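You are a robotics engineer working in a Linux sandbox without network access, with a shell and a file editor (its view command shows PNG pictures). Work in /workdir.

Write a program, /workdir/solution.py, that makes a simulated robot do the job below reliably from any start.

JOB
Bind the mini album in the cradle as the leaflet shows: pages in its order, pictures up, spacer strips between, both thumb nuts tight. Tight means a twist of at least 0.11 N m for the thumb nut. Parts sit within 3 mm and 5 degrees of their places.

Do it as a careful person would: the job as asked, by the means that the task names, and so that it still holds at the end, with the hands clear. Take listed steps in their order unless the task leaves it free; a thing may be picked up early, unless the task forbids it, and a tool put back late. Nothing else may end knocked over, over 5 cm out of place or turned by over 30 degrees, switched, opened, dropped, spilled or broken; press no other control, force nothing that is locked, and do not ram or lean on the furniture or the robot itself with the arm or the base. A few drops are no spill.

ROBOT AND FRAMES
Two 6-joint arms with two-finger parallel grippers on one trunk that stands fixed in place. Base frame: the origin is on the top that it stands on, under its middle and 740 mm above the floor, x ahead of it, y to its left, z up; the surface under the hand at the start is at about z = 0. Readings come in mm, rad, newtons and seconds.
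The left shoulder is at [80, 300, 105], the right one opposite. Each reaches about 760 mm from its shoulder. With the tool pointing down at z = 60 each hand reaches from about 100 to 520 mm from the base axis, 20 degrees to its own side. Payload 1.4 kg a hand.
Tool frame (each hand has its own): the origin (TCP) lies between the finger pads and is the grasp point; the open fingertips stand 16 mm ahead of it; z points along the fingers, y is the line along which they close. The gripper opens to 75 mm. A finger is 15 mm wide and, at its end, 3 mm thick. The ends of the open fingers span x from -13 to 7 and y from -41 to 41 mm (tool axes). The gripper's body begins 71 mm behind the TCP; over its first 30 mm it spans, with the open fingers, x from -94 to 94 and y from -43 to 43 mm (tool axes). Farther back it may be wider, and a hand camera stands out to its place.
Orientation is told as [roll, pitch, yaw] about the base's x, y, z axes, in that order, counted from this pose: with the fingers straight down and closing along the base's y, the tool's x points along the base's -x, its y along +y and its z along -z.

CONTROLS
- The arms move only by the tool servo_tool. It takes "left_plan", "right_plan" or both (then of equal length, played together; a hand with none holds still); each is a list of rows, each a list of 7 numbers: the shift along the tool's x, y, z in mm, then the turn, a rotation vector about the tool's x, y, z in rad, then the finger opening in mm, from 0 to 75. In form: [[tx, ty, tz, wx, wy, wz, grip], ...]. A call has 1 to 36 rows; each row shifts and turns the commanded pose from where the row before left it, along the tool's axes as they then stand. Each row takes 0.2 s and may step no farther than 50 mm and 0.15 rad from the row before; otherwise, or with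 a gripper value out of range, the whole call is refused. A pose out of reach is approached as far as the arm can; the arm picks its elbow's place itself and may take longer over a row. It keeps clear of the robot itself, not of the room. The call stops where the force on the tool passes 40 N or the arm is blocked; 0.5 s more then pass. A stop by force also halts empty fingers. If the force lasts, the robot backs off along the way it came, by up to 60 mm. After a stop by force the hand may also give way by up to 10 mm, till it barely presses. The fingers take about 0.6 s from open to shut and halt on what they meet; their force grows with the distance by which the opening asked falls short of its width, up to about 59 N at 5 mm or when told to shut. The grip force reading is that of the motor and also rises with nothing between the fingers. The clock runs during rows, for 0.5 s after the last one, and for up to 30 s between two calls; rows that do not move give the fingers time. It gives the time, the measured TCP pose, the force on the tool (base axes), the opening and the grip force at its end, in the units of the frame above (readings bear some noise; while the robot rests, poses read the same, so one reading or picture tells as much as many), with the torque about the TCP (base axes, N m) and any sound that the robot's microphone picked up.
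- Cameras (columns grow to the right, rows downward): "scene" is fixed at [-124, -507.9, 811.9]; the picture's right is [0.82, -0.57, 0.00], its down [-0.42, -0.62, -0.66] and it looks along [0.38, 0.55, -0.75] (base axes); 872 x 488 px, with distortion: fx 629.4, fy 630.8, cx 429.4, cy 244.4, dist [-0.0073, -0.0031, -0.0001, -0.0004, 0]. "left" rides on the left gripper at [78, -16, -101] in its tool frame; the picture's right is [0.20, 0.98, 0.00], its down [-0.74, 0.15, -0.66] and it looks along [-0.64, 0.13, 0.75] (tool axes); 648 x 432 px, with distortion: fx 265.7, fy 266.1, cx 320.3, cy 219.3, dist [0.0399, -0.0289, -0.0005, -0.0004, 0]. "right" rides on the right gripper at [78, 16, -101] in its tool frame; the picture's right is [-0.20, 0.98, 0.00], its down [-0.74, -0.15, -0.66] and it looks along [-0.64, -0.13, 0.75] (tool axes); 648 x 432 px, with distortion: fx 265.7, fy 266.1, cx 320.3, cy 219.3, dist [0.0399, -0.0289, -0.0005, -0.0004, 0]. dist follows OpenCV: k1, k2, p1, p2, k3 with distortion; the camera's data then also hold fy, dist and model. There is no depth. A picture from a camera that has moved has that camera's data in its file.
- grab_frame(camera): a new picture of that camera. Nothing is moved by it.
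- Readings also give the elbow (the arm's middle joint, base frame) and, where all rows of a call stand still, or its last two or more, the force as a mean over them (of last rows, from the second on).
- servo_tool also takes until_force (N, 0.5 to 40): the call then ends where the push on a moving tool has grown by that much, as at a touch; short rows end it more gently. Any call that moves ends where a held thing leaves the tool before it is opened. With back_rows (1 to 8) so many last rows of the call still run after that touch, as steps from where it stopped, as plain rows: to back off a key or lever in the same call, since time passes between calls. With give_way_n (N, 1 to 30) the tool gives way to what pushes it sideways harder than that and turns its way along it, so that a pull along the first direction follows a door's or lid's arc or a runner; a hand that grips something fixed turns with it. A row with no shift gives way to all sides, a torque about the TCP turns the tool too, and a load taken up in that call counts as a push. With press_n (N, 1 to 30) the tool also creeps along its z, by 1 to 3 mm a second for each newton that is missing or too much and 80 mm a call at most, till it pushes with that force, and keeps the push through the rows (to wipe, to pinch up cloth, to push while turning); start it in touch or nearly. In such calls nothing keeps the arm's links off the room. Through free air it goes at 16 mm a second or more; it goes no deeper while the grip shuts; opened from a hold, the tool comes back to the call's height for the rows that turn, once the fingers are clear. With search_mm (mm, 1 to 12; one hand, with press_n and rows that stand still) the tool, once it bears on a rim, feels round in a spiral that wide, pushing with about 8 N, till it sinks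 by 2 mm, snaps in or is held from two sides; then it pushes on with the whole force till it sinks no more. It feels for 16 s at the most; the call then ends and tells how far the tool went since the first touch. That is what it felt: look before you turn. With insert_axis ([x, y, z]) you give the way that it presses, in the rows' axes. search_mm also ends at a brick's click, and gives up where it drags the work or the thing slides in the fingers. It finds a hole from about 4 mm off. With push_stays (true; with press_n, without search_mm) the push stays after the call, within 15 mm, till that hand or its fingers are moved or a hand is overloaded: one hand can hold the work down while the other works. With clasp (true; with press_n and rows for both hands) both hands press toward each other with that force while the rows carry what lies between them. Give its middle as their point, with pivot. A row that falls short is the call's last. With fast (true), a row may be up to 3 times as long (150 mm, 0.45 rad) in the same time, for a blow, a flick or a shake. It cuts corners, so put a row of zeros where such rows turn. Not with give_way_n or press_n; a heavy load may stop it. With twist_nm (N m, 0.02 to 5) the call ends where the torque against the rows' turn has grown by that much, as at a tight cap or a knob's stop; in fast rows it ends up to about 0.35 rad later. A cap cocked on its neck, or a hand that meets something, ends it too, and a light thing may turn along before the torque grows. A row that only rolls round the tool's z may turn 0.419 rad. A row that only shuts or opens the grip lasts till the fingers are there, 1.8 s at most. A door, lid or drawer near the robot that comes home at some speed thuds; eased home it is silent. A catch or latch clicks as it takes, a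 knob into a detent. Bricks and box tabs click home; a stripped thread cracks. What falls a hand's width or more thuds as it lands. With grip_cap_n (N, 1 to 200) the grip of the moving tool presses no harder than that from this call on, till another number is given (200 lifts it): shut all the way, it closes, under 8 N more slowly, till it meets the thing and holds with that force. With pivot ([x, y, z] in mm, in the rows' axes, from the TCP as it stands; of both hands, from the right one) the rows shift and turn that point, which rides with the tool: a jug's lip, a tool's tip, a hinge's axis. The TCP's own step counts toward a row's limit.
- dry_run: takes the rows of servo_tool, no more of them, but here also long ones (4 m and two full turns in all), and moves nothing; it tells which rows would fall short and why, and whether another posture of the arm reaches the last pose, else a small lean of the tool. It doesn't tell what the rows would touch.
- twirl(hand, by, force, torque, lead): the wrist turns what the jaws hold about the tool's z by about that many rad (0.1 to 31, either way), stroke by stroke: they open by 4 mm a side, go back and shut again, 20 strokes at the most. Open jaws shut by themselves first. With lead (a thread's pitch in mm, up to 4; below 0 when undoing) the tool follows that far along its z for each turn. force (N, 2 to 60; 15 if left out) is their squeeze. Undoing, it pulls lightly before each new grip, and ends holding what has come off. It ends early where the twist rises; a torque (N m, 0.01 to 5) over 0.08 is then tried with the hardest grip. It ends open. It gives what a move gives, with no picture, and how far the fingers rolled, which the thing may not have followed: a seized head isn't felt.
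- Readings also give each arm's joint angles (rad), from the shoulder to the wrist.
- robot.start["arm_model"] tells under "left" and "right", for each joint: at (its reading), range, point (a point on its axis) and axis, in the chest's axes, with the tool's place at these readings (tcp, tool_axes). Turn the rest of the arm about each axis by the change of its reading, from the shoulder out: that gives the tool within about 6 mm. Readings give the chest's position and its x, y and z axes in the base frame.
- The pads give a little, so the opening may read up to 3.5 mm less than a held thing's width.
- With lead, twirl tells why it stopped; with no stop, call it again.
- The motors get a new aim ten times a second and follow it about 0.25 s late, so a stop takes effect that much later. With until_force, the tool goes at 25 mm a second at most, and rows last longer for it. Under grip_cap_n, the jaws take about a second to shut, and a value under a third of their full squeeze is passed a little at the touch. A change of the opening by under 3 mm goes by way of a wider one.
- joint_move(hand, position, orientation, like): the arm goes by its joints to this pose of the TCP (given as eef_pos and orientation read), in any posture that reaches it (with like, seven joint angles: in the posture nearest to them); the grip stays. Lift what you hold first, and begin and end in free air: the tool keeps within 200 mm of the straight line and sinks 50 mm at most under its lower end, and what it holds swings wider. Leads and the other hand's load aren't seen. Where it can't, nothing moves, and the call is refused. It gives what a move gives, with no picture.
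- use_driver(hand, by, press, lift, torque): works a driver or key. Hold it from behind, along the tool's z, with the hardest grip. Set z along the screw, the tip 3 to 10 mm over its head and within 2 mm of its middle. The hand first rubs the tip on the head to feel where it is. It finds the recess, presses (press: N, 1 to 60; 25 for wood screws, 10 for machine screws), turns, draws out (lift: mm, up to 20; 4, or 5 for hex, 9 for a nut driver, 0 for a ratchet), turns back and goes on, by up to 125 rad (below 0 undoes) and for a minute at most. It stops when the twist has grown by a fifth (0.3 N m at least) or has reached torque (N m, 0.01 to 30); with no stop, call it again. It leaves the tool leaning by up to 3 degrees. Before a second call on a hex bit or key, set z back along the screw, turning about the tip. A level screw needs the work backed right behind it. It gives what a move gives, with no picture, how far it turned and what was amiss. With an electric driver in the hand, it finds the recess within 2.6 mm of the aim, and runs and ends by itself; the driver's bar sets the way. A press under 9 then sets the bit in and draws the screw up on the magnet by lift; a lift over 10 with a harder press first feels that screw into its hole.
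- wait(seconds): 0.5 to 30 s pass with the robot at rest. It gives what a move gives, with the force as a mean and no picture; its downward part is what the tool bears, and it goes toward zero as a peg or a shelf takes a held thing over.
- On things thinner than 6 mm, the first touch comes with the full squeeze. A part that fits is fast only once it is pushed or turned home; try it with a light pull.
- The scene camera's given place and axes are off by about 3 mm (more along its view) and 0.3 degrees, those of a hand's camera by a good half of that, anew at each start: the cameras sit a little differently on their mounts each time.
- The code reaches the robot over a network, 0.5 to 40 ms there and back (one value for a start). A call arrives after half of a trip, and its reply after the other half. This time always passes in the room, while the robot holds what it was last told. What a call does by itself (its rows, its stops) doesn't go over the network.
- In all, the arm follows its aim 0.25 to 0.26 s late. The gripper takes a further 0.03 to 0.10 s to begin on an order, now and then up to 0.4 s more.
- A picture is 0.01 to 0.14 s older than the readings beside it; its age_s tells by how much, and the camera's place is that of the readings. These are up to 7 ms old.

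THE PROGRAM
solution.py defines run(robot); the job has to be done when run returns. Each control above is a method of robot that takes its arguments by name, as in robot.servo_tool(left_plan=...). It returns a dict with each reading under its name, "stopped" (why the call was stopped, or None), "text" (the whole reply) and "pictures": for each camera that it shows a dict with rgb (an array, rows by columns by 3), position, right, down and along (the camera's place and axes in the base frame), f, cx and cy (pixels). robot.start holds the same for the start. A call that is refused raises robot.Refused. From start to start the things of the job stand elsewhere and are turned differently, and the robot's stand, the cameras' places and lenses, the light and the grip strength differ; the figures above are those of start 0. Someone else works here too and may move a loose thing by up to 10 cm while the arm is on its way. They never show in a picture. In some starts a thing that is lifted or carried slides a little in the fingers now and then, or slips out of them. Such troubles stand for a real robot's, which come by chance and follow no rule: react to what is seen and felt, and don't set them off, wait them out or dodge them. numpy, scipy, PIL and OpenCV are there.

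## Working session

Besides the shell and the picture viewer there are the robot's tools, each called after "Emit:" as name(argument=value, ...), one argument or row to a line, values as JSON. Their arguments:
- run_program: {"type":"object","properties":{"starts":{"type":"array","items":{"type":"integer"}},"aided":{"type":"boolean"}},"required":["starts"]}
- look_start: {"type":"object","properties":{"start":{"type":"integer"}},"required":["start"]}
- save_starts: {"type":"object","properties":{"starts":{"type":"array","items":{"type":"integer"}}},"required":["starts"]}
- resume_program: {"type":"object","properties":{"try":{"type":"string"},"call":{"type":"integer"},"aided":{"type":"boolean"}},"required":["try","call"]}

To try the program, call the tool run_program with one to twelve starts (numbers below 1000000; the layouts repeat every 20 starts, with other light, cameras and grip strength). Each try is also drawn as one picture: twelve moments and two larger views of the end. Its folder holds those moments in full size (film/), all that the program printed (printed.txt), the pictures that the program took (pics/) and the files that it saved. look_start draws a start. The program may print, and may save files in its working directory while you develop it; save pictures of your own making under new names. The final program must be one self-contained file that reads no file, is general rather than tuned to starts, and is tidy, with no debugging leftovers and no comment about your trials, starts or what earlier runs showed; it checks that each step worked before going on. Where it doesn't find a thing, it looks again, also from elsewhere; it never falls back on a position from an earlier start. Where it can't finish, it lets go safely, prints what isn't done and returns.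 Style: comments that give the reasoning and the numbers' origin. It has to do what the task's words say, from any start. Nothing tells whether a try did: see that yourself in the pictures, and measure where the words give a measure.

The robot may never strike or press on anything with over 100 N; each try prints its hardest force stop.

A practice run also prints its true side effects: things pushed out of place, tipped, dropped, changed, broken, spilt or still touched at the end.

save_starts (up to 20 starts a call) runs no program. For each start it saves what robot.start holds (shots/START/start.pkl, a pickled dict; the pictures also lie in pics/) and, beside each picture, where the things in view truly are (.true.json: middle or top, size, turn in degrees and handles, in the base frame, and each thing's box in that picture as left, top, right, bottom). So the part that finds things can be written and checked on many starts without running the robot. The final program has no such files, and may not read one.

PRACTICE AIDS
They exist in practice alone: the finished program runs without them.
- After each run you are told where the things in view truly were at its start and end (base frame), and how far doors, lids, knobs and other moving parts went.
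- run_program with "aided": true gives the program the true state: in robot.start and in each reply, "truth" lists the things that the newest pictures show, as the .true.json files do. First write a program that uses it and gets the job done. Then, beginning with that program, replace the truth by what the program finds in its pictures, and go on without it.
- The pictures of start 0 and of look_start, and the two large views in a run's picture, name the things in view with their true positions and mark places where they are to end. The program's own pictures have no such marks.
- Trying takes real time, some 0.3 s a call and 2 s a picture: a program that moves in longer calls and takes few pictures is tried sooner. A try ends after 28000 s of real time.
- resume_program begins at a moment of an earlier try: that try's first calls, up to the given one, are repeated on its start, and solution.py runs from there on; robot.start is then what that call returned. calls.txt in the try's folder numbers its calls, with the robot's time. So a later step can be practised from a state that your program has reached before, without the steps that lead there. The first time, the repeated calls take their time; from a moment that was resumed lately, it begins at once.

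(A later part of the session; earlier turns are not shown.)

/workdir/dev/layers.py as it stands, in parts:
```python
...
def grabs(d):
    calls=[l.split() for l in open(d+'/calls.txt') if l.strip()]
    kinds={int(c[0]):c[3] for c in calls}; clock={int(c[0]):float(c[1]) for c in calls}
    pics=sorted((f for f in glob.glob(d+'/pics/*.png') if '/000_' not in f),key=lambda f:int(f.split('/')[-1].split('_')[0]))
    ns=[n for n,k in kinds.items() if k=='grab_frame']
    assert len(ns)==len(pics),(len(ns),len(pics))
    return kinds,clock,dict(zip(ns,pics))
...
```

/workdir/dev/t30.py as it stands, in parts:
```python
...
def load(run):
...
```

Emit:
run_program(
  starts=[236,237,238,239,240,241,242,243,244,245,246,247],
)

```text
start 236: the program ran to its end; ended at 769 s after 627 calls; force stops 0; side effects: none; picture: runs/068_start236/film.png
truly, at the start (base frame, mm): binding cradle middle [230.0, 20.0, 23.0], turned -90.0 degrees; post cover middle [225.0, -295.0, 42.0], turned -90.0 degrees; spacer strip middle [182.0, -145.0, 22.0], turned -89.0 degrees; album page middle [335.0, 181.0, 23.0], turned -87.0 degrees; spacer strip middle [236.0, -145.0, 22.0], turned -92.0 degrees; album page middle [225.0, 331.0, 23.0], turned -89.0 degrees; spacer strip middle [290.0, -145.0, 22.0], turned -90.0 degrees; album page middle [335.0, 331.0, 23.0], turned -91.0 degrees; spacer strip middle [344.0, -145.0, 22.0], turned -88.0 degrees; album page middle [225.0, 181.0, 23.0], turned -93.0 degrees; spacer strip middle [398.0, -145.0, 22.0], turned -91.0 degrees; patterned cover middle [335.0, -295.0, 22.0], turned -92.0 degrees; thumb nut middle [360.0, 55.0, 14.0], turned 90.0 degrees; thumb nut middle [360.0, -15.0, 14.0], turned 90.0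 degrees; drying rest middle [280.0, 335.0, 14.0], turned -90.0 degrees; drying rest middle [280.0, -295.0, 14.0], turned -90.0 degrees
truly, at the end (base frame, mm): binding cradle middle [230.0, 20.0, 23.0], turned -90.0 degrees; post cover middle [230.0, 20.0, 54.0], turned -90.0 degrees; spacer strip middle [249.0, 20.0, 56.0], turned -91.0 degrees; album page middle [230.0, 15.0, 42.0], turned -90.0 degrees; spacer strip middle [249.0, 19.0, 50.0], turned -91.0 degrees; album page middle [230.0, 15.0, 48.0], turned -91.0 degrees; spacer strip middle [249.0, 20.0, 43.0], turned -90.0 degrees; album page middle [230.0, 15.0, 55.0], turned -91.0 degrees; spacer strip middle [249.0, 20.0, 37.0], turned 89.0 degrees; album page middle [230.0, 15.0, 61.0], turned -91.0 degrees; patterned cover middle [230.0, 19.0, 66.0], turned -91.0 degrees; thumb nut middle [249.0, 55.0, 74.0], turned 67.0 degrees; thumb nut middle [249.0, -15.0, 73.0], turned 101.0 degrees; drying rest middle [280.0, 335.0, 14.0], turned -90.0 degrees; drying rest middle [280.0, -295.0, 14.0], turned -90.0 degrees; drying rest middle [280.0, 185.0, 14.0], turned -90.0 degrees
The album is bound and both nuts are tight.

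start 237: the program ran to its end; ended at 741 s after 592 calls; force stops 0; side effects: none; picture: runs/068_start237/film.png
truly, at the start (base frame, mm): binding cradle middle [230.0, 20.0, 23.0], turned -90.0 degrees; post cover middle [225.0, -295.0, 42.0], turned -90.0 degrees; spacer strip middle [182.0, -145.0, 22.0], turned -89.0 degrees; album page middle [335.0, 181.0, 23.0], turned -87.0 degrees; spacer strip middle [236.0, -145.0, 22.0], turned -92.0 degrees; album page middle [225.0, 331.0, 23.0], turned -89.0 degrees; spacer strip middle [290.0, -145.0, 22.0], turned -90.0 degrees; album page middle [335.0, 331.0, 23.0], turned -91.0 degrees; spacer strip middle [344.0, -145.0, 22.0], turned -88.0 degrees; album page middle [225.0, 181.0, 23.0], turned -93.0 degrees; spacer strip middle [398.0, -145.0, 22.0], turned -91.0 degrees; patterned cover middle [335.0, -295.0, 22.0], turned -92.0 degrees; thumb nut middle [368.0, 65.0, 14.0], turned -97.0 degrees; thumb nut middle [372.0, 3.0, 14.0], turned -136.0 degrees; drying rest middle [280.0, 335.0, 14.0], turned -90.0 degrees; drying rest middle [280.0, -295.0, 14.0], turned -90.0 degrees
truly, at the end (base frame, mm): binding cradle middle [230.0, 20.0, 23.0], turned -90.0 degrees; post cover middle [230.0, 20.0, 54.0], turned -91.0 degrees; spacer strip middle [249.0, 20.0, 43.0], turned -91.0 degrees; album page middle [230.0, 16.0, 42.0], turned -91.0 degrees; spacer strip middle [249.0, 20.0, 37.0], turned -90.0 degrees; album page middle [230.0, 15.0, 48.0], turned -91.0 degrees; spacer strip middle [249.0, 20.0, 50.0], turned -91.0 degrees; album page middle [230.0, 15.0, 55.0], turned -90.0 degrees; album page middle [230.0, 15.0, 61.0], turned -90.0 degrees; patterned cover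 middle [230.0, 19.0, 66.0], turned -91.0 degrees; thumb nut middle [249.0, 55.0, 74.0], turned -116.0 degrees; thumb nut middle [249.0, -15.0, 74.0], turned -111.0 degrees; drying rest middle [280.0, 335.0, 14.0], turned -90.0 degrees; drying rest middle [280.0, -295.0, 14.0], turned -90.0 degrees; drying rest middle [280.0, 185.0, 14.0], turned -90.0 degrees; drying rest middle [290.0, -145.0, 14.0], turned -90.0 degrees
The album is bound and both nuts are tight.

start 238: the program ran to its end; ended at 796 s after 674 calls; force stops 0; side effects: none; picture: runs/068_start238/film.png
truly, at the start (base frame, mm): binding cradle middle [230.0, 20.0, 23.0], turned -90.0 degrees; post cover middle [225.0, -295.0, 42.0], turned -90.0 degrees; spacer strip middle [182.0, -145.0, 22.0], turned -89.0 degrees; album page middle [335.0, 181.0, 23.0], turned -87.0 degrees; spacer strip middle [236.0, -145.0, 22.0], turned -92.0 degrees; album page middle [225.0, 331.0, 23.0], turned -89.0 degrees; spacer strip middle [290.0, -145.0, 22.0], turned -90.0 degrees; album page middle [335.0, 331.0, 23.0], turned -91.0 degrees; spacer strip middle [344.0, -145.0, 22.0], turned -88.0 degrees; album page middle [225.0, 181.0, 23.0], turned -93.0 degrees; spacer strip middle [398.0, -145.0, 22.0], turned -91.0 degrees; patterned cover middle [335.0, -295.0, 22.0], turned -92.0 degrees; thumb nut middle [360.0, 55.0, 14.0], turned 90.0 degrees; thumb nut middle [360.0, -15.0, 14.0], turned 90.0 degrees; drying rest middle [280.0, -295.0, 14.0], turned -90.0 degrees; drying rest middle [280.0, 335.0, 14.0], turned -90.0 degrees
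truly, at the end (base frame, mm): binding cradle middle [230.0, 20.0, 23.0], turned -90.0 degrees; post cover middle [230.0, 20.0, 54.0], turned -90.0 degrees; album page middle [230.0, 16.0, 42.0], turned -91.0 degrees; album page middle [230.0, 17.0, 48.0], turned -91.0 degrees; album page middle [230.0, 16.0, 55.0], turned -90.0 degrees; album page middle [230.0, 16.0, 61.0], turned -90.0 degrees; patterned cover middle [231.0, 21.0, 66.0], turned -90.0 degrees; thumb nut middle [249.0, 55.0, 73.0], turned 59.0 degrees; thumb nut middle [249.0, -15.0, 73.0], turned 92.0 degrees; drying rest middle [280.0, 335.0, 14.0], turned -90.0 degrees; drying rest middle [280.0, -295.0, 14.0], turned -90.0 degrees; drying rest middle [280.0, 185.0, 14.0], turned -90.0 degrees; drying rest middle [290.0, -145.0, 14.0], turned -90.0 degrees; napkin middle [208.0, -732.0, 23.0], its own corners [[228.0, -704.0, 2.0], [259.0, -773.0, 20.0], [283.0, -785.0, 47.0], [115.0, -799.0, 0.0]], 27% lying open; project board middle [290.0, 20.0, 4.0], turned -90.0 degrees; pen pot middle [595.0, -535.0, 49.0], turned 90.0 degrees
The album is bound and both nuts are tight.

start 239: the program ran to its end; ended at 794 s after 636 calls; force stops 0; side effects: none; picture: runs/068_start239/film.png
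truly, at the start (base frame, mm): binding cradle middle [228.0, 38.0, 23.0], turned -4.0 degrees; post cover middle [225.0, -295.0, 42.0], turned -90.0 degrees; spacer strip middle [182.0, -145.0, 22.0], turned -89.0 degrees; album page middle [335.0, 181.0, 23.0], turned -87.0 degrees; spacer strip middle [236.0, -145.0, 22.0], turned -92.0 degrees; album page middle [225.0, 331.0, 23.0], turned -89.0 degrees; spacer strip middle [290.0, -145.0, 22.0], turned -90.0 degrees; album page middle [335.0, 331.0, 23.0], turned -91.0 degrees; spacer strip middle [344.0, -145.0, 22.0], turned -88.0 degrees; album page middle [225.0, 181.0, 23.0], turned -93.0 degrees; spacer strip middle [398.0, -145.0, 22.0], turned -91.0 degrees; patterned cover middle [335.0, -295.0, 22.0], turned -92.0 degrees; thumb nut middle [345.0, 71.0, 14.0], turned 131.0 degrees; thumb nut middle [360.0, -15.0, 14.0], turned 90.0 degrees; drying rest middle [280.0, -295.0, 14.0], turned -90.0 degrees; drying rest middle [280.0, 335.0, 14.0], turned -90.0 degrees
truly, at the end (base frame, mm): binding cradle middle [228.0, 38.0, 23.0], turned -4.0 degrees; post cover middle [229.0, 38.0, 54.0], turned -5.0 degrees; album page middle [234.0, 37.0, 42.0], turned -4.0 degrees; album page middle [234.0, 37.0, 48.0], turned -4.0 degrees; album page middle [233.0, 37.0, 55.0], turned -4.0 degrees; spacer strip middle [230.0, 57.0, 50.0], turned -4.0 degrees; album page middle [233.0, 37.0, 61.0], turned -5.0 degrees; patterned cover middle [229.0, 38.0, 66.0], turned -5.0 degrees; thumb nut middle [195.0, 60.0, 74.0], turned 106.0 degrees; thumb nut middle [265.0, 54.0, 74.0], turned 74.0 degrees; drying rest middle [280.0, 335.0, 14.0], turned -90.0 degrees; drying rest middle [280.0, -295.0, 14.0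], turned -90.0 degrees; drying rest middle [280.0, 185.0, 14.0], turned -90.0 degrees; drying rest middle [290.0, -145.0, 14.0], turned -90.0 degrees; napkin middle [208.0, -732.0, 23.0], its own corners [[228.0, -704.0, 2.0], [259.0, -773.0, 20.0], [283.0, -785.0, 47.0], [115.0, -799.0, 0.0]], 27% lying open; project board middle [290.0, 20.0, 4.0], turned -90.0 degrees
Trouble: the spacer strip caught on its way down.
The album is bound and both nuts are tight.

start 240: the program ran to its end; ended at 750 s after 602 calls; force stops 0; side effects: none; picture: runs/068_start240/film.png
truly, at the start (base frame, mm): binding cradle middle [230.0, 20.0, 23.0], turned -90.0 degrees; post cover middle [225.0, -295.0, 42.0], turned -90.0 degrees; spacer strip middle [182.0, -145.0, 22.0], turned -89.0 degrees; album page middle [335.0, 181.0, 23.0], turned -87.0 degrees; spacer strip middle [236.0, -145.0, 22.0], turned -92.0 degrees; album page middle [225.0, 331.0, 23.0], turned -89.0 degrees; spacer strip middle [290.0, -145.0, 22.0], turned -90.0 degrees; album page middle [335.0, 331.0, 23.0], turned -91.0 degrees; spacer strip middle [344.0, -145.0, 22.0], turned -88.0 degrees; album page middle [225.0, 181.0, 23.0], turned -93.0 degrees; spacer strip middle [398.0, -145.0, 22.0], turned -91.0 degrees; patterned cover middle [335.0, -295.0, 22.0], turned -92.0 degrees; thumb nut middle [360.0, 55.0, 14.0], turned 90.0 degrees; thumb nut middle [351.0, -30.0, 14.0], turned -4.0 degrees; drying rest middle [280.0, 335.0, 14.0], turned -90.0 degrees; drying rest middle [280.0, -295.0, 14.0], turned -90.0 degrees
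truly, at the end (base frame, mm): binding cradle middle [230.0, 20.0, 23.0], turned -90.0 degrees; post cover middle [230.0, 20.0, 54.0], turned -90.0 degrees; album page middle [230.0, 15.0, 42.0], turned -91.0 degrees; album page middle [230.0, 15.0, 48.0], turned -90.0 degrees; album page middle [230.0, 15.0, 55.0], turned -91.0 degrees; album page middle [229.0, 15.0, 61.0], turned -91.0 degrees; patterned cover middle [230.0, 19.0, 66.0], turned -91.0 degrees; thumb nut middle [249.0, 55.0, 73.0], turned 63.0 degrees; thumb nut middle [248.0, -15.0, 74.0], turned 10.0 degrees; drying rest middle [280.0, 335.0, 14.0], turned -90.0 degrees; drying rest middle [280.0, -295.0, 14.0], turned -90.0 degrees; drying rest middle [280.0, 185.0, 14.0], turned -90.0 degrees; drying rest middle [290.0, -145.0, 14.0], turned -90.0 degrees; napkin middle [208.0, -732.0, 23.0], its own corners [[228.0, -704.0, 2.0], [259.0, -773.0, 20.0], [283.0, -785.0, 47.0], [115.0, -799.0, 0.0]], 27% lying open; project board middle [290.0, 20.0, 4.0], turned -90.0 degrees; pen pot middle [595.0, -535.0, 49.0], turned 90.0 degrees
The album is bound and both nuts are tight.

start 241: the program ran to its end; ended at 761 s after 599 calls; force stops 0; side effects: none; picture: runs/068_start241/film.png
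truly, at the start (base frame, mm): binding cradle middle [248.0, 68.0, 23.0], turned 171.0 degrees; post cover middle [225.0, -245.0, 42.0], turned -90.0 degrees; spacer strip middle [182.0, -95.0, 22.0], turned -89.0 degrees; album page middle [335.0, 231.0, 23.0], turned -87.0 degrees; spacer strip middle [236.0, -95.0, 22.0], turned -92.0 degrees; album page middle [225.0, 381.0, 23.0], turned -89.0 degrees; spacer strip middle [290.0, -95.0, 22.0], turned -90.0 degrees; album page middle [335.0, 381.0, 23.0], turned -91.0 degrees; spacer strip middle [344.0, -95.0, 22.0], turned -88.0 degrees; album page middle [225.0, 231.0, 23.0], turned -93.0 degrees; spacer strip middle [398.0, -95.0, 22.0], turned -91.0 degrees; patterned cover middle [335.0, -245.0, 22.0], turned -92.0 degrees; thumb nut middle [360.0, 105.0, 14.0], turned 90.0 degrees; thumb nut middle [360.0, 35.0, 14.0], turned 90.0 degrees; drying rest middle [280.0, -245.0, 14.0], turned -90.0 degrees; drying rest middle [280.0, 235.0, 14.0], turned -90.0 degrees
truly, at the end (base frame, mm): binding cradle middle [248.0, 68.0, 23.0], turned 171.0 degrees; post cover middle [249.0, 68.0, 54.0], turned -8.0 degrees; album page middle [253.0, 68.0, 42.0], turned -8.0 degrees; album page middle [253.0, 68.0, 48.0], turned -9.0 degrees; album page middle [253.0, 68.0, 55.0], turned -8.0 degrees; album page middle [253.0, 67.0, 61.0], turned -9.0 degrees; patterned cover middle [249.0, 68.0, 66.0], turned -8.0 degrees; thumb nut middle [286.0, 82.0, 74.0], turned 83.0 degrees; thumb nut middle [217.0, 92.0, 74.0], turned 88.0 degrees; drying rest middle [280.0, 385.0, 14.0], turned -90.0 degrees; drying rest middle [280.0, -245.0, 14.0], turned -90.0 degrees; drying rest middle [280.0, 235.0, 14.0], turned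 -90.0 degrees; drying rest middle [290.0, -95.0, 14.0], turned -90.0 degrees; napkin middle [208.0, -682.0, 23.0], its own corners [[228.0, -654.0, 2.0], [259.0, -723.0, 20.0], [283.0, -735.0, 47.0], [115.0, -749.0, 0.0]], 27% lying open; project board middle [290.0, 70.0, 4.0], turned -90.0 degrees; pen pot middle [595.0, -485.0, 49.0], turned 90.0 degrees
The album is bound and both nuts are tight.

start 242: the program ran to its end; ended at 788 s after 648 calls; force stops 0; side effects: none; picture: runs/068_start242/film.png
truly, at the start (base frame, mm): binding cradle middle [230.0, -80.0, 23.0], turned -90.0 degrees; post cover middle [225.0, -395.0, 42.0], turned -90.0 degrees; spacer strip middle [182.0, -245.0, 22.0], turned -89.0 degrees; album page middle [335.0, 81.0, 23.0], turned -87.0 degrees; spacer strip middle [236.0, -245.0, 22.0], turned -92.0 degrees; album page middle [225.0, 231.0, 23.0], turned -89.0 degrees; spacer strip middle [290.0, -245.0, 22.0], turned -90.0 degrees; album page middle [335.0, 231.0, 23.0], turned -91.0 degrees; spacer strip middle [344.0, -245.0, 22.0], turned -88.0 degrees; album page middle [225.0, 81.0, 23.0], turned -93.0 degrees; spacer strip middle [398.0, -245.0, 22.0], turned -91.0 degrees; patterned cover middle [335.0, -395.0, 22.0], turned -92.0 degrees; thumb nut middle [351.0, -28.0, 14.0], turned 14.0 degrees; thumb nut middle [367.0, -130.0, 14.0], turned -36.0 degrees; drying rest middle [290.0, -245.0, 14.0], turned -90.0 degrees; drying rest middle [280.0, 235.0, 14.0], turned -90.0 degrees
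truly, at the end (base frame, mm): binding cradle middle [230.0, -80.0, 23.0], turned -90.0 degrees; post cover middle [230.0, -79.0, 54.0], turned -91.0 degrees; spacer strip middle [249.0, -79.0, 56.0], turned -91.0 degrees; album page middle [230.0, -83.0, 42.0], turned -91.0 degrees; spacer strip middle [249.0, -79.0, 37.0], turned -91.0 degrees; album page middle [231.0, -84.0, 48.0], turned -91.0 degrees; spacer strip middle [250.0, -79.0, 50.0], turned 89.0 degrees; album page middle [230.0, -84.0, 55.0], turned -91.0 degrees; spacer strip middle [250.0, -79.0, 43.0], turned -91.0 degrees; album page middle [230.0, -83.0, 61.0], turned -91.0 degrees; spacer strip middle [249.0, -79.0, 63.0], turned 89.0 degrees; patterned cover middle [230.0, -79.0, 66.0], turned -91.0 degrees; thumb nut middle [249.0, -45.0, 74.0], turned 19.0 degrees; thumb nut middle [249.0, -115.0, 74.0], turned -19.0 degrees; drying rest middle [280.0, -395.0, 14.0], turned -90.0 degrees; drying rest middle [280.0, 235.0, 14.0], turned -90.0 degrees
The album is bound and both nuts are tight.

start 243: the program ran to its end; ended at 782 s after 639 calls; force stops 0; side effects: none; picture: runs/068_start243/film.png
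truly, at the start (base frame, mm): binding cradle middle [280.0, 20.0, 23.0], turned -90.0 degrees; post cover middle [275.0, -295.0, 42.0], turned -90.0 degrees; spacer strip middle [232.0, -145.0, 22.0], turned -89.0 degrees; album page middle [385.0, 181.0, 23.0], turned -87.0 degrees; spacer strip middle [286.0, -145.0, 22.0], turned -92.0 degrees; album page middle [275.0, 331.0, 23.0], turned -89.0 degrees; spacer strip middle [340.0, -145.0, 22.0], turned -90.0 degrees; album page middle [385.0, 331.0, 23.0], turned -91.0 degrees; spacer strip middle [394.0, -145.0, 22.0], turned -88.0 degrees; album page middle [275.0, 181.0, 23.0], turned -93.0 degrees; spacer strip middle [448.0, -145.0, 22.0], turned -91.0 degrees; patterned cover middle [385.0, -295.0, 22.0], turned -92.0 degrees; thumb nut middle [410.0, 55.0, 14.0], turned 90.0 degrees; thumb nut middle [410.0, -15.0, 14.0], turned 90.0 degrees; drying rest middle [330.0, -295.0, 14.0], turned -90.0 degrees; drying rest middle [330.0, 335.0, 14.0], turned -90.0 degrees
truly, at the end (base frame, mm): binding cradle middle [280.0, 20.0, 23.0], turned -90.0 degrees; post cover middle [280.0, 20.0, 54.0], turned -90.0 degrees; spacer strip middle [300.0, 20.0, 56.0], turned -90.0 degrees; album page middle [281.0, 15.0, 42.0], turned -90.0 degrees; spacer strip middle [300.0, 20.0, 43.0], turned -90.0 degrees; album page middle [281.0, 15.0, 48.0], turned -90.0 degrees; spacer strip middle [299.0, 20.0, 37.0], turned -90.0 degrees; album page middle [281.0, 16.0, 55.0], turned -90.0 degrees; spacer strip middle [300.0, 20.0, 50.0], turned 90.0 degrees; album page middle [280.0, 15.0, 61.0], turned -90.0 degrees; spacer strip middle [300.0, 20.0, 63.0], turned 90.0 degrees; patterned cover middle [281.0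, 20.0, 66.0], turned -90.0 degrees; thumb nut middle [299.0, 55.0, 74.0], turned 70.0 degrees; thumb nut middle [299.0, -15.0, 74.0], turned 98.0 degrees; drying rest middle [330.0, 335.0, 14.0], turned -90.0 degrees; drying rest middle [330.0, -295.0, 14.0], turned -90.0 degrees
The album is bound and both nuts are tight.

start 244: the program ran to its end; ended at 739 s after 610 calls; force stops 0; side effects: none; picture: runs/068_start244/film.png
truly, at the start (base frame, mm): binding cradle middle [280.0, 70.0, 23.0], turned -90.0 degrees; post cover middle [275.0, -245.0, 42.0], turned -90.0 degrees; spacer strip middle [232.0, -95.0, 22.0], turned -89.0 degrees; album page middle [385.0, 231.0, 23.0], turned -87.0 degrees; album page middle [275.0, 381.0, 23.0], turned -89.0 degrees; spacer strip middle [340.0, -95.0, 22.0], turned -90.0 degrees; album page middle [385.0, 381.0, 23.0], turned -91.0 degrees; spacer strip middle [394.0, -95.0, 22.0], turned -88.0 degrees; album page middle [275.0, 231.0, 23.0], turned -93.0 degrees; spacer strip middle [448.0, -95.0, 22.0], turned -91.0 degrees; patterned cover middle [385.0, -245.0, 22.0], turned -92.0 degrees; thumb nut middle [410.0, 105.0, 14.0], turned 90.0 degrees; thumb nut middle [391.0, 34.0, 14.0], turned -76.0 degrees; drying rest middle [330.0, -245.0, 14.0], turned -90.0 degrees; drying rest middle [330.0, 235.0, 14.0], turned -90.0 degrees; drying rest middle [330.0, 385.0, 14.0], turned -90.0 degrees
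truly, at the end (base frame, mm): binding cradle middle [280.0, 70.0, 23.0], turned -90.0 degrees; post cover middle [280.0, 70.0, 54.0], turned -90.0 degrees; album page middle [279.0, 66.0, 42.0], turned -91.0 degrees; album page middle [279.0, 66.0, 48.0], turned -91.0 degrees; album page middle [280.0, 65.0, 55.0], turned -91.0 degrees; album page middle [279.0, 66.0, 61.0], turned -91.0 degrees; patterned cover middle [280.0, 71.0, 66.0], turned -91.0 degrees; thumb nut middle [299.0, 105.0, 74.0], turned 77.0 degrees; thumb nut middle [299.0, 35.0, 74.0], turned -74.0 degrees; drying rest middle [330.0, 385.0, 14.0], turned -90.0 degrees; drying rest middle [330.0, -245.0, 14.0], turned -90.0 degrees; drying rest middle [330.0, 235.0, 14.0], turned -90.0 degrees; drying rest middle [340.0, -95.0, 14.0], turned -90.0 degrees; napkin middle [258.0, -682.0, 23.0], its own corners [[278.0, -654.0, 2.0], [309.0, -723.0, 20.0], [333.0, -735.0, 47.0], [165.0, -749.0, 0.0]], 27% lying open; project board middle [340.0, 70.0, 4.0], turned -90.0 degrees; napkin middle [43.0, -669.0, 21.0], its own corners [[53.0, -625.0, 0.0], [96.0, -715.0, 7.0], [-23.0, -782.0, 0.0], [-70.0, -616.0, 0.0]], 35% lying open
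The album is bound and both nuts are tight.

start 245: the program ran to its end; ended at 801 s after 688 calls; force stops 0; side effects: none; picture: runs/068_start245/film.png
truly, at the start (base frame, mm): binding cradle middle [280.0, 70.0, 23.0], turned -90.0 degrees; post cover middle [275.0, -245.0, 42.0], turned -90.0 degrees; spacer strip middle [232.0, -95.0, 22.0], turned -89.0 degrees; album page middle [385.0, 231.0, 23.0], turned -87.0 degrees; spacer strip middle [286.0, -95.0, 22.0], turned -92.0 degrees; album page middle [275.0, 381.0, 23.0], turned -89.0 degrees; spacer strip middle [340.0, -95.0, 22.0], turned -90.0 degrees; album page middle [385.0, 381.0, 23.0], turned -91.0 degrees; spacer strip middle [394.0, -95.0, 22.0], turned -88.0 degrees; album page middle [275.0, 231.0, 23.0], turned -93.0 degrees; spacer strip middle [448.0, -95.0, 22.0], turned -91.0 degrees; patterned cover middle [385.0, -245.0, 22.0], turned -92.0 degrees; thumb nut middle [410.0, 105.0, 14.0], turned 90.0 degrees; thumb nut middle [410.0, 35.0, 14.0], turned 90.0 degrees; drying rest middle [330.0, 235.0, 14.0], turned -90.0 degrees; drying rest middle [330.0, -245.0, 14.0], turned -90.0 degrees
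truly, at the end (base frame, mm): binding cradle middle [280.0, 70.0, 23.0], turned -90.0 degrees; post cover middle [280.0, 70.0, 54.0], turned -90.0 degrees; album page middle [280.0, 66.0, 42.0], turned -90.0 degrees; album page middle [280.0, 66.0, 48.0], turned -90.0 degrees; album page middle [280.0, 66.0, 55.0], turned -91.0 degrees; album page middle [280.0, 65.0, 61.0], turned -91.0 degrees; patterned cover middle [280.0, 70.0, 66.0], turned -91.0 degrees; thumb nut middle [299.0, 35.0, 74.0], turned 70.0 degrees; thumb nut middle [300.0, 105.0, 73.0], turned 73.0 degrees; drying rest middle [330.0, 385.0, 14.0], turned -90.0 degrees; drying rest middle [330.0, -245.0, 14.0], turned -90.0 degrees; drying rest middle [330.0, 235.0, 14.0], turned -90.0 degrees; drying rest middle [340.0, -95.0, 14.0], turned -90.0 degrees; napkin middle [258.0, -682.0, 23.0], its own corners [[278.0, -654.0, 2.0], [309.0, -723.0, 20.0], [333.0, -735.0, 47.0], [165.0, -749.0, 0.0]], 27% lying open; project board middle [340.0, 70.0, 4.0], turned -90.0 degrees; napkin middle [43.0, -669.0, 21.0], its own corners [[53.0, -625.0, 0.0], [96.0, -715.0, 7.0], [-23.0, -782.0, 0.0], [-70.0, -616.0, 0.0]], 35% lying open
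The album is bound and both nuts are tight.

start 246: the program ran to its end; ended at 757 s after 610 calls; force stops 0; side effects: none; picture: runs/068_start246/film.png
truly, at the start (base frame, mm): binding cradle middle [230.0, 20.0, 23.0], turned -90.0 degrees; post cover middle [225.0, -295.0, 42.0], turned -90.0 degrees; spacer strip middle [182.0, -145.0, 22.0], turned -89.0 degrees; album page middle [335.0, 181.0, 23.0], turned -87.0 degrees; spacer strip middle [236.0, -145.0, 22.0], turned -92.0 degrees; album page middle [225.0, 331.0, 23.0], turned -89.0 degrees; spacer strip middle [290.0, -145.0, 22.0], turned -90.0 degrees; album page middle [335.0, 331.0, 23.0], turned -91.0 degrees; spacer strip middle [344.0, -145.0, 22.0], turned -88.0 degrees; album page middle [225.0, 181.0, 23.0], turned -93.0 degrees; spacer strip middle [398.0, -145.0, 22.0], turned -91.0 degrees; patterned cover middle [335.0, -295.0, 22.0], turned -92.0 degrees; thumb nut middle [360.0, 55.0, 14.0], turned 90.0 degrees; thumb nut middle [365.0, 3.0, 14.0], turned -169.0 degrees; drying rest middle [280.0, -295.0, 14.0], turned -90.0 degrees; drying rest middle [280.0, 335.0, 14.0], turned -90.0 degrees
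truly, at the end (base frame, mm): binding cradle middle [230.0, 20.0, 23.0], turned -90.0 degrees; post cover middle [230.0, 20.0, 54.0], turned -90.0 degrees; album page middle [230.0, 15.0, 42.0], turned -90.0 degrees; album page middle [230.0, 15.0, 48.0], turned -91.0 degrees; album page middle [229.0, 14.0, 55.0], turned -90.0 degrees; album page middle [229.0, 16.0, 61.0], turned -91.0 degrees; patterned cover middle [230.0, 20.0, 66.0], turned -91.0 degrees; thumb nut middle [248.0, -15.0, 74.0], turned 67.0 degrees; thumb nut middle [249.0, 55.0, 74.0], turned 172.0 degrees; drying rest middle [280.0, 335.0, 14.0], turned -90.0 degrees; drying rest middle [280.0, -295.0, 14.0], turned -90.0 degrees; drying rest middle [280.0, 185.0, 14.0], turned -90.0 degrees; drying rest middle [290.0, -145.0, 14.0], turned -90.0 degrees; napkin middle [208.0, -732.0, 23.0], its own corners [[228.0, -704.0, 2.0], [259.0, -773.0, 20.0], [283.0, -785.0, 47.0], [115.0, -799.0, 0.0]], 27% lying open; project board middle [290.0, 20.0, 4.0], turned -90.0 degrees; pen pot middle [595.0, -535.0, 49.0], turned 90.0 degrees
The album is bound and both nuts are tight.

start 247: the program ran to its end; ended at 764 s after 607 calls; force stops 0; side effects: none; picture: runs/068_start247/film.png
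truly, at the start (base frame, mm): binding cradle middle [280.0, 20.0, 23.0], turned -90.0 degrees; post cover middle [275.0, -295.0, 42.0], turned -90.0 degrees; album page middle [385.0, 181.0, 23.0], turned -87.0 degrees; spacer strip middle [286.0, -145.0, 22.0], turned -92.0 degrees; album page middle [275.0, 331.0, 23.0], turned -89.0 degrees; spacer strip middle [340.0, -145.0, 22.0], turned -90.0 degrees; album page middle [385.0, 331.0, 23.0], turned -91.0 degrees; spacer strip middle [394.0, -145.0, 22.0], turned -88.0 degrees; album page middle [275.0, 181.0, 23.0], turned -93.0 degrees; spacer strip middle [448.0, -145.0, 22.0], turned -91.0 degrees; patterned cover middle [385.0, -295.0, 22.0], turned -92.0 degrees; thumb nut middle [410.0, 55.0, 14.0], turned 90.0 degrees; thumb nut middle [423.0, -20.0, 14.0], turned 135.0 degrees; drying rest middle [330.0, -295.0, 14.0], turned -90.0 degrees; drying rest middle [330.0, 335.0, 14.0], turned -90.0 degrees; drying rest middle [330.0, 185.0, 14.0], turned -90.0 degrees
truly, at the end (base frame, mm): binding cradle middle [280.0, 20.0, 23.0], turned -90.0 degrees; post cover middle [280.0, 20.0, 54.0], turned -90.0 degrees; spacer strip middle [299.0, 21.0, 56.0], turned -90.0 degrees; album page middle [281.0, 16.0, 42.0], turned -90.0 degrees; spacer strip middle [300.0, 21.0, 37.0], turned -90.0 degrees; album page middle [281.0, 16.0, 48.0], turned -90.0 degrees; spacer strip middle [300.0, 21.0, 50.0], turned 91.0 degrees; album page middle [281.0, 16.0, 55.0], turned -89.0 degrees; spacer strip middle [300.0, 21.0, 43.0], turned -90.0 degrees; album page middle [280.0, 17.0, 61.0], turned -90.0 degrees; spacer strip middle [300.0, 21.0, 63.0], turned -90.0 degrees; patterned cover middle [281.0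, 21.0, 66.0], turned -90.0 degrees; thumb nut middle [300.0, 55.0, 74.0], turned 155.0 degrees; thumb nut middle [299.0, -15.0, 74.0], turned 148.0 degrees; drying rest middle [330.0, 335.0, 14.0], turned -90.0 degrees; drying rest middle [330.0, -295.0, 14.0], turned -90.0 degrees
Trouble: the thumb nut is no longer where it was.
The album is bound and both nuts are tight.
```

```bash
cd /workdir; export PYTHONPATH=$PYTHONPATH:/workdir/dev; rm -f /tmp/l.png; python dev/layers.py 068 /tmp/l.png 236 237 238 239 240 241 242 243 244 245 246 247; md5sum solution.py runs/068_start247/solution.py
```

```text
236 34
237 20
238 17
239 17
240 24
241 20
242 18
243 17
244 16
245 24
246 20
247 27
b73cde168a2016589a6e58cf71e18e05  solution.py
b73cde168a2016589a6e58cf71e18e05  runs/068_start247/solution.py
```

View /tmp/l.png

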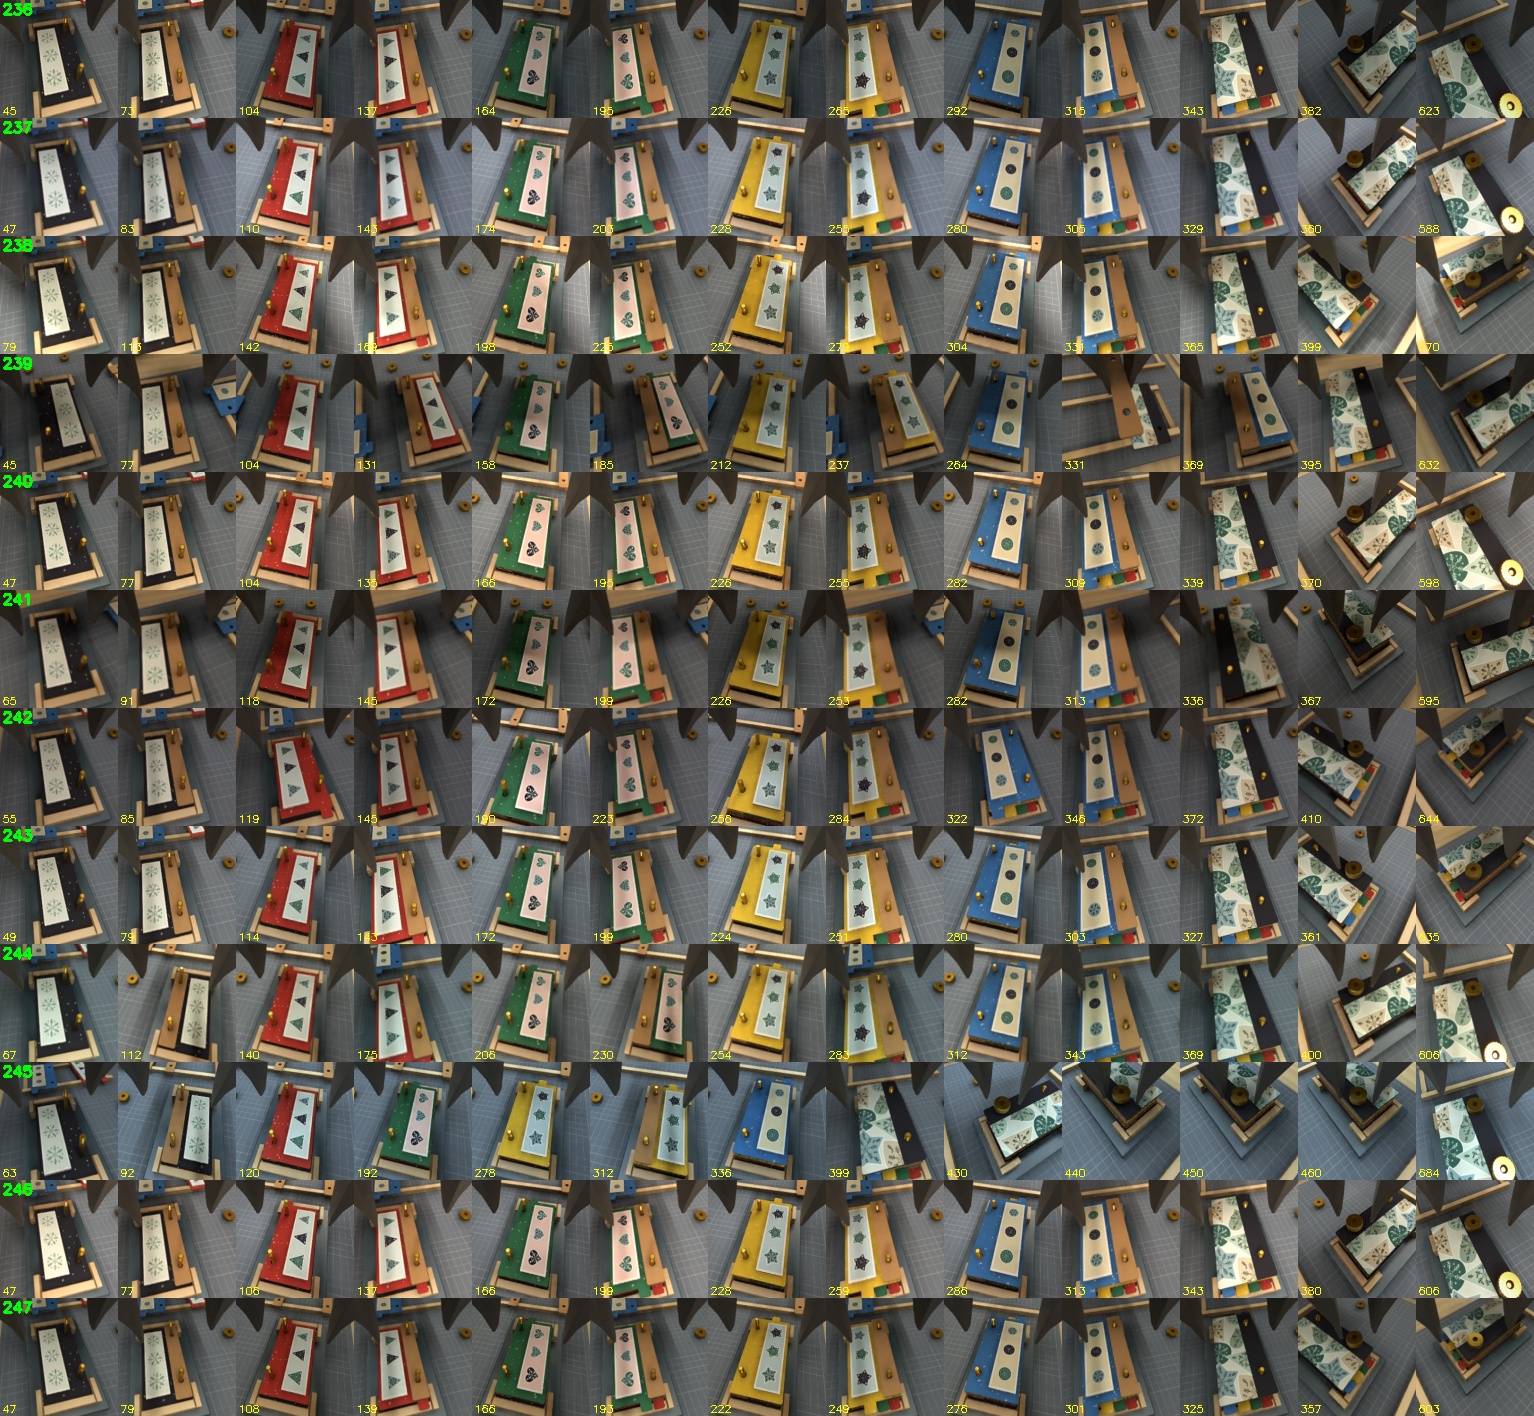

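```bash
cd /workdir; export PYTHONPATH=$PYTHONPATH:/workdir/dev; cat > /tmp/f.py <<'E'
import sys,json,cv2,numpy as np
from PIL import Image
from layers import grabs
def row(d,lo,hi,box,every=1,N=8):
    kinds,clock,pics=grabs('/workdir/runs/'+d); T=[]
    sel=[(n,f) for n,f in pics.items() if lo<=n<=hi]
    print(d,[(n,round(json.load(open(f[:-3]+'json'))['position'][2])) for n,f in sel])
    for n,f in sel[::every]:
        im=np.array(Image.open(f).convert('RGB'))[::-1,::-1][box[1]:box[3],box[0]:box[2]]
        t=cv2.resize((im*1.5).clip(0,255).astype(np.uint8),(200,240),interpolation=cv2.INTER_CUBIC)
        cv2.putText(t,f"{d[-3:]} c{n}",(2,234),0,.45,(255,255,0),1); T.append(t)
    while len(T)%N: T.append(np.zeros_like(T[0]))
    return np.vstack([np.hstack(T[k:k+N]) for k in range(0,len(T),N)])
R=[row('068_start239',276,328,(245,150,455,402),2),row('068_start238',33,79,(225,140,455,416),2)]
Image.fromarray(np.vstack(R)).save('/tmp/f.png')
kinds,clock,pics=grabs('/workdir/runs/068_start247')
print([(n,np.round(json.load(open(f[:-3]+'json'))['position']).astype(int).tolist()) for n,f in pics.items() if 325<n<490 and not 360<n<420])
E
python /tmp/f.py
```

```text
068_start239 [(277, 209), (279, 199), (281, 193), (283, 193), (285, 193), (287, 191), (289, 190), (291, 192), (293, 185), (295, 184), (297, 184), (299, 184), (301, 184), (303, 184), (305, 184), (307, 184), (309, 184), (311, 184), (313, 183), (315, 183), (317, 183), (319, 183), (321, 183), (323, 183), (325, 183), (327, 183)]
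068_start238 [(33, 183), (35, 160), (37, 154), (39, 154), (41, 154), (43, 155), (45, 155), (47, 154), (49, 154), (51, 149), (53, 150), (55, 150), (57, 152), (59, 151), (61, 152), (63, 150), (65, 150), (67, 151), (69, 146), (71, 151), (73, 145), (75, 143), (79, 214)]
[(328, [345, -69, 158]), (330, [346, -68, 123]), (332, [345, -68, 118]), (335, [344, -69, 116]), (337, [345, -68, 134]), (339, [272, -109, 200]), (341, [315, -108, 193]), (343, [315, -108, 185]), (345, [316, -109, 185]), (347, [316, -108, 185]), (349, [316, -108, 178]), (351, [315, -109, 176]), (357, [243, -70, 213]), (359, [364, -64, 207]), (423, [260, 52, 195]), (425, [363, -63, 181]), (427, [364, -63, 182]), (433, [363, -66, 204]), (437, [339, 85, 170]), (443, [326, -385, 229]), (445, [329, -254, 227]), (447, [328, -142, 230]), (450, [320, 424, 236]), (452, [324, 297, 237]), (454, [324, 183, 238]), (457, [326, 39, 161]), (459, [326, 38, 126]), (461, [326, 38, 124]), (463, [326, 38, 121]), (466, [327, 38, 120]), (468, [327, 38, 136]), (470, [171, 40, 206]), (472, [215, 38, 199]), (474, [216, 39, 191]), (476, [215, 39, 184]), (478, [215, 39, 183]), (484, [236, 99, 219]), (486, [286, -16, 212]), (488, [285, -16, 194])]
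```

View /tmp/f.png

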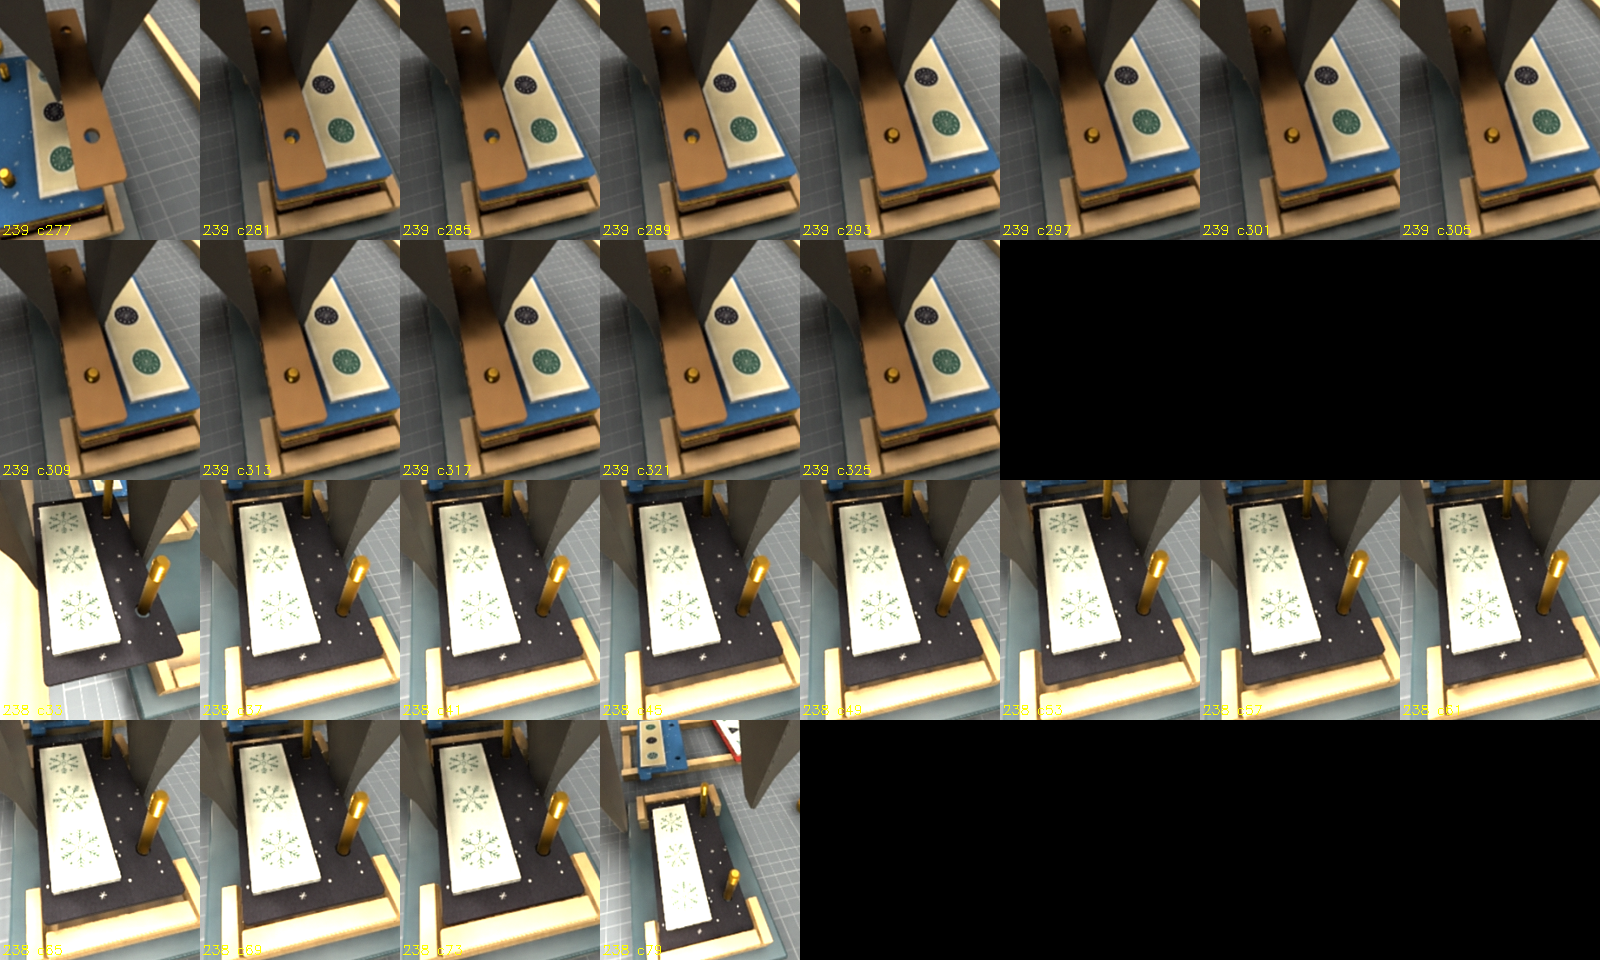

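Emit:
save_starts(
  starts=[239],
)

```text
shots/239: start.pkl, pics/000_scene.true.json, pics/000_right.true.json, pics/000_left.true.json
```

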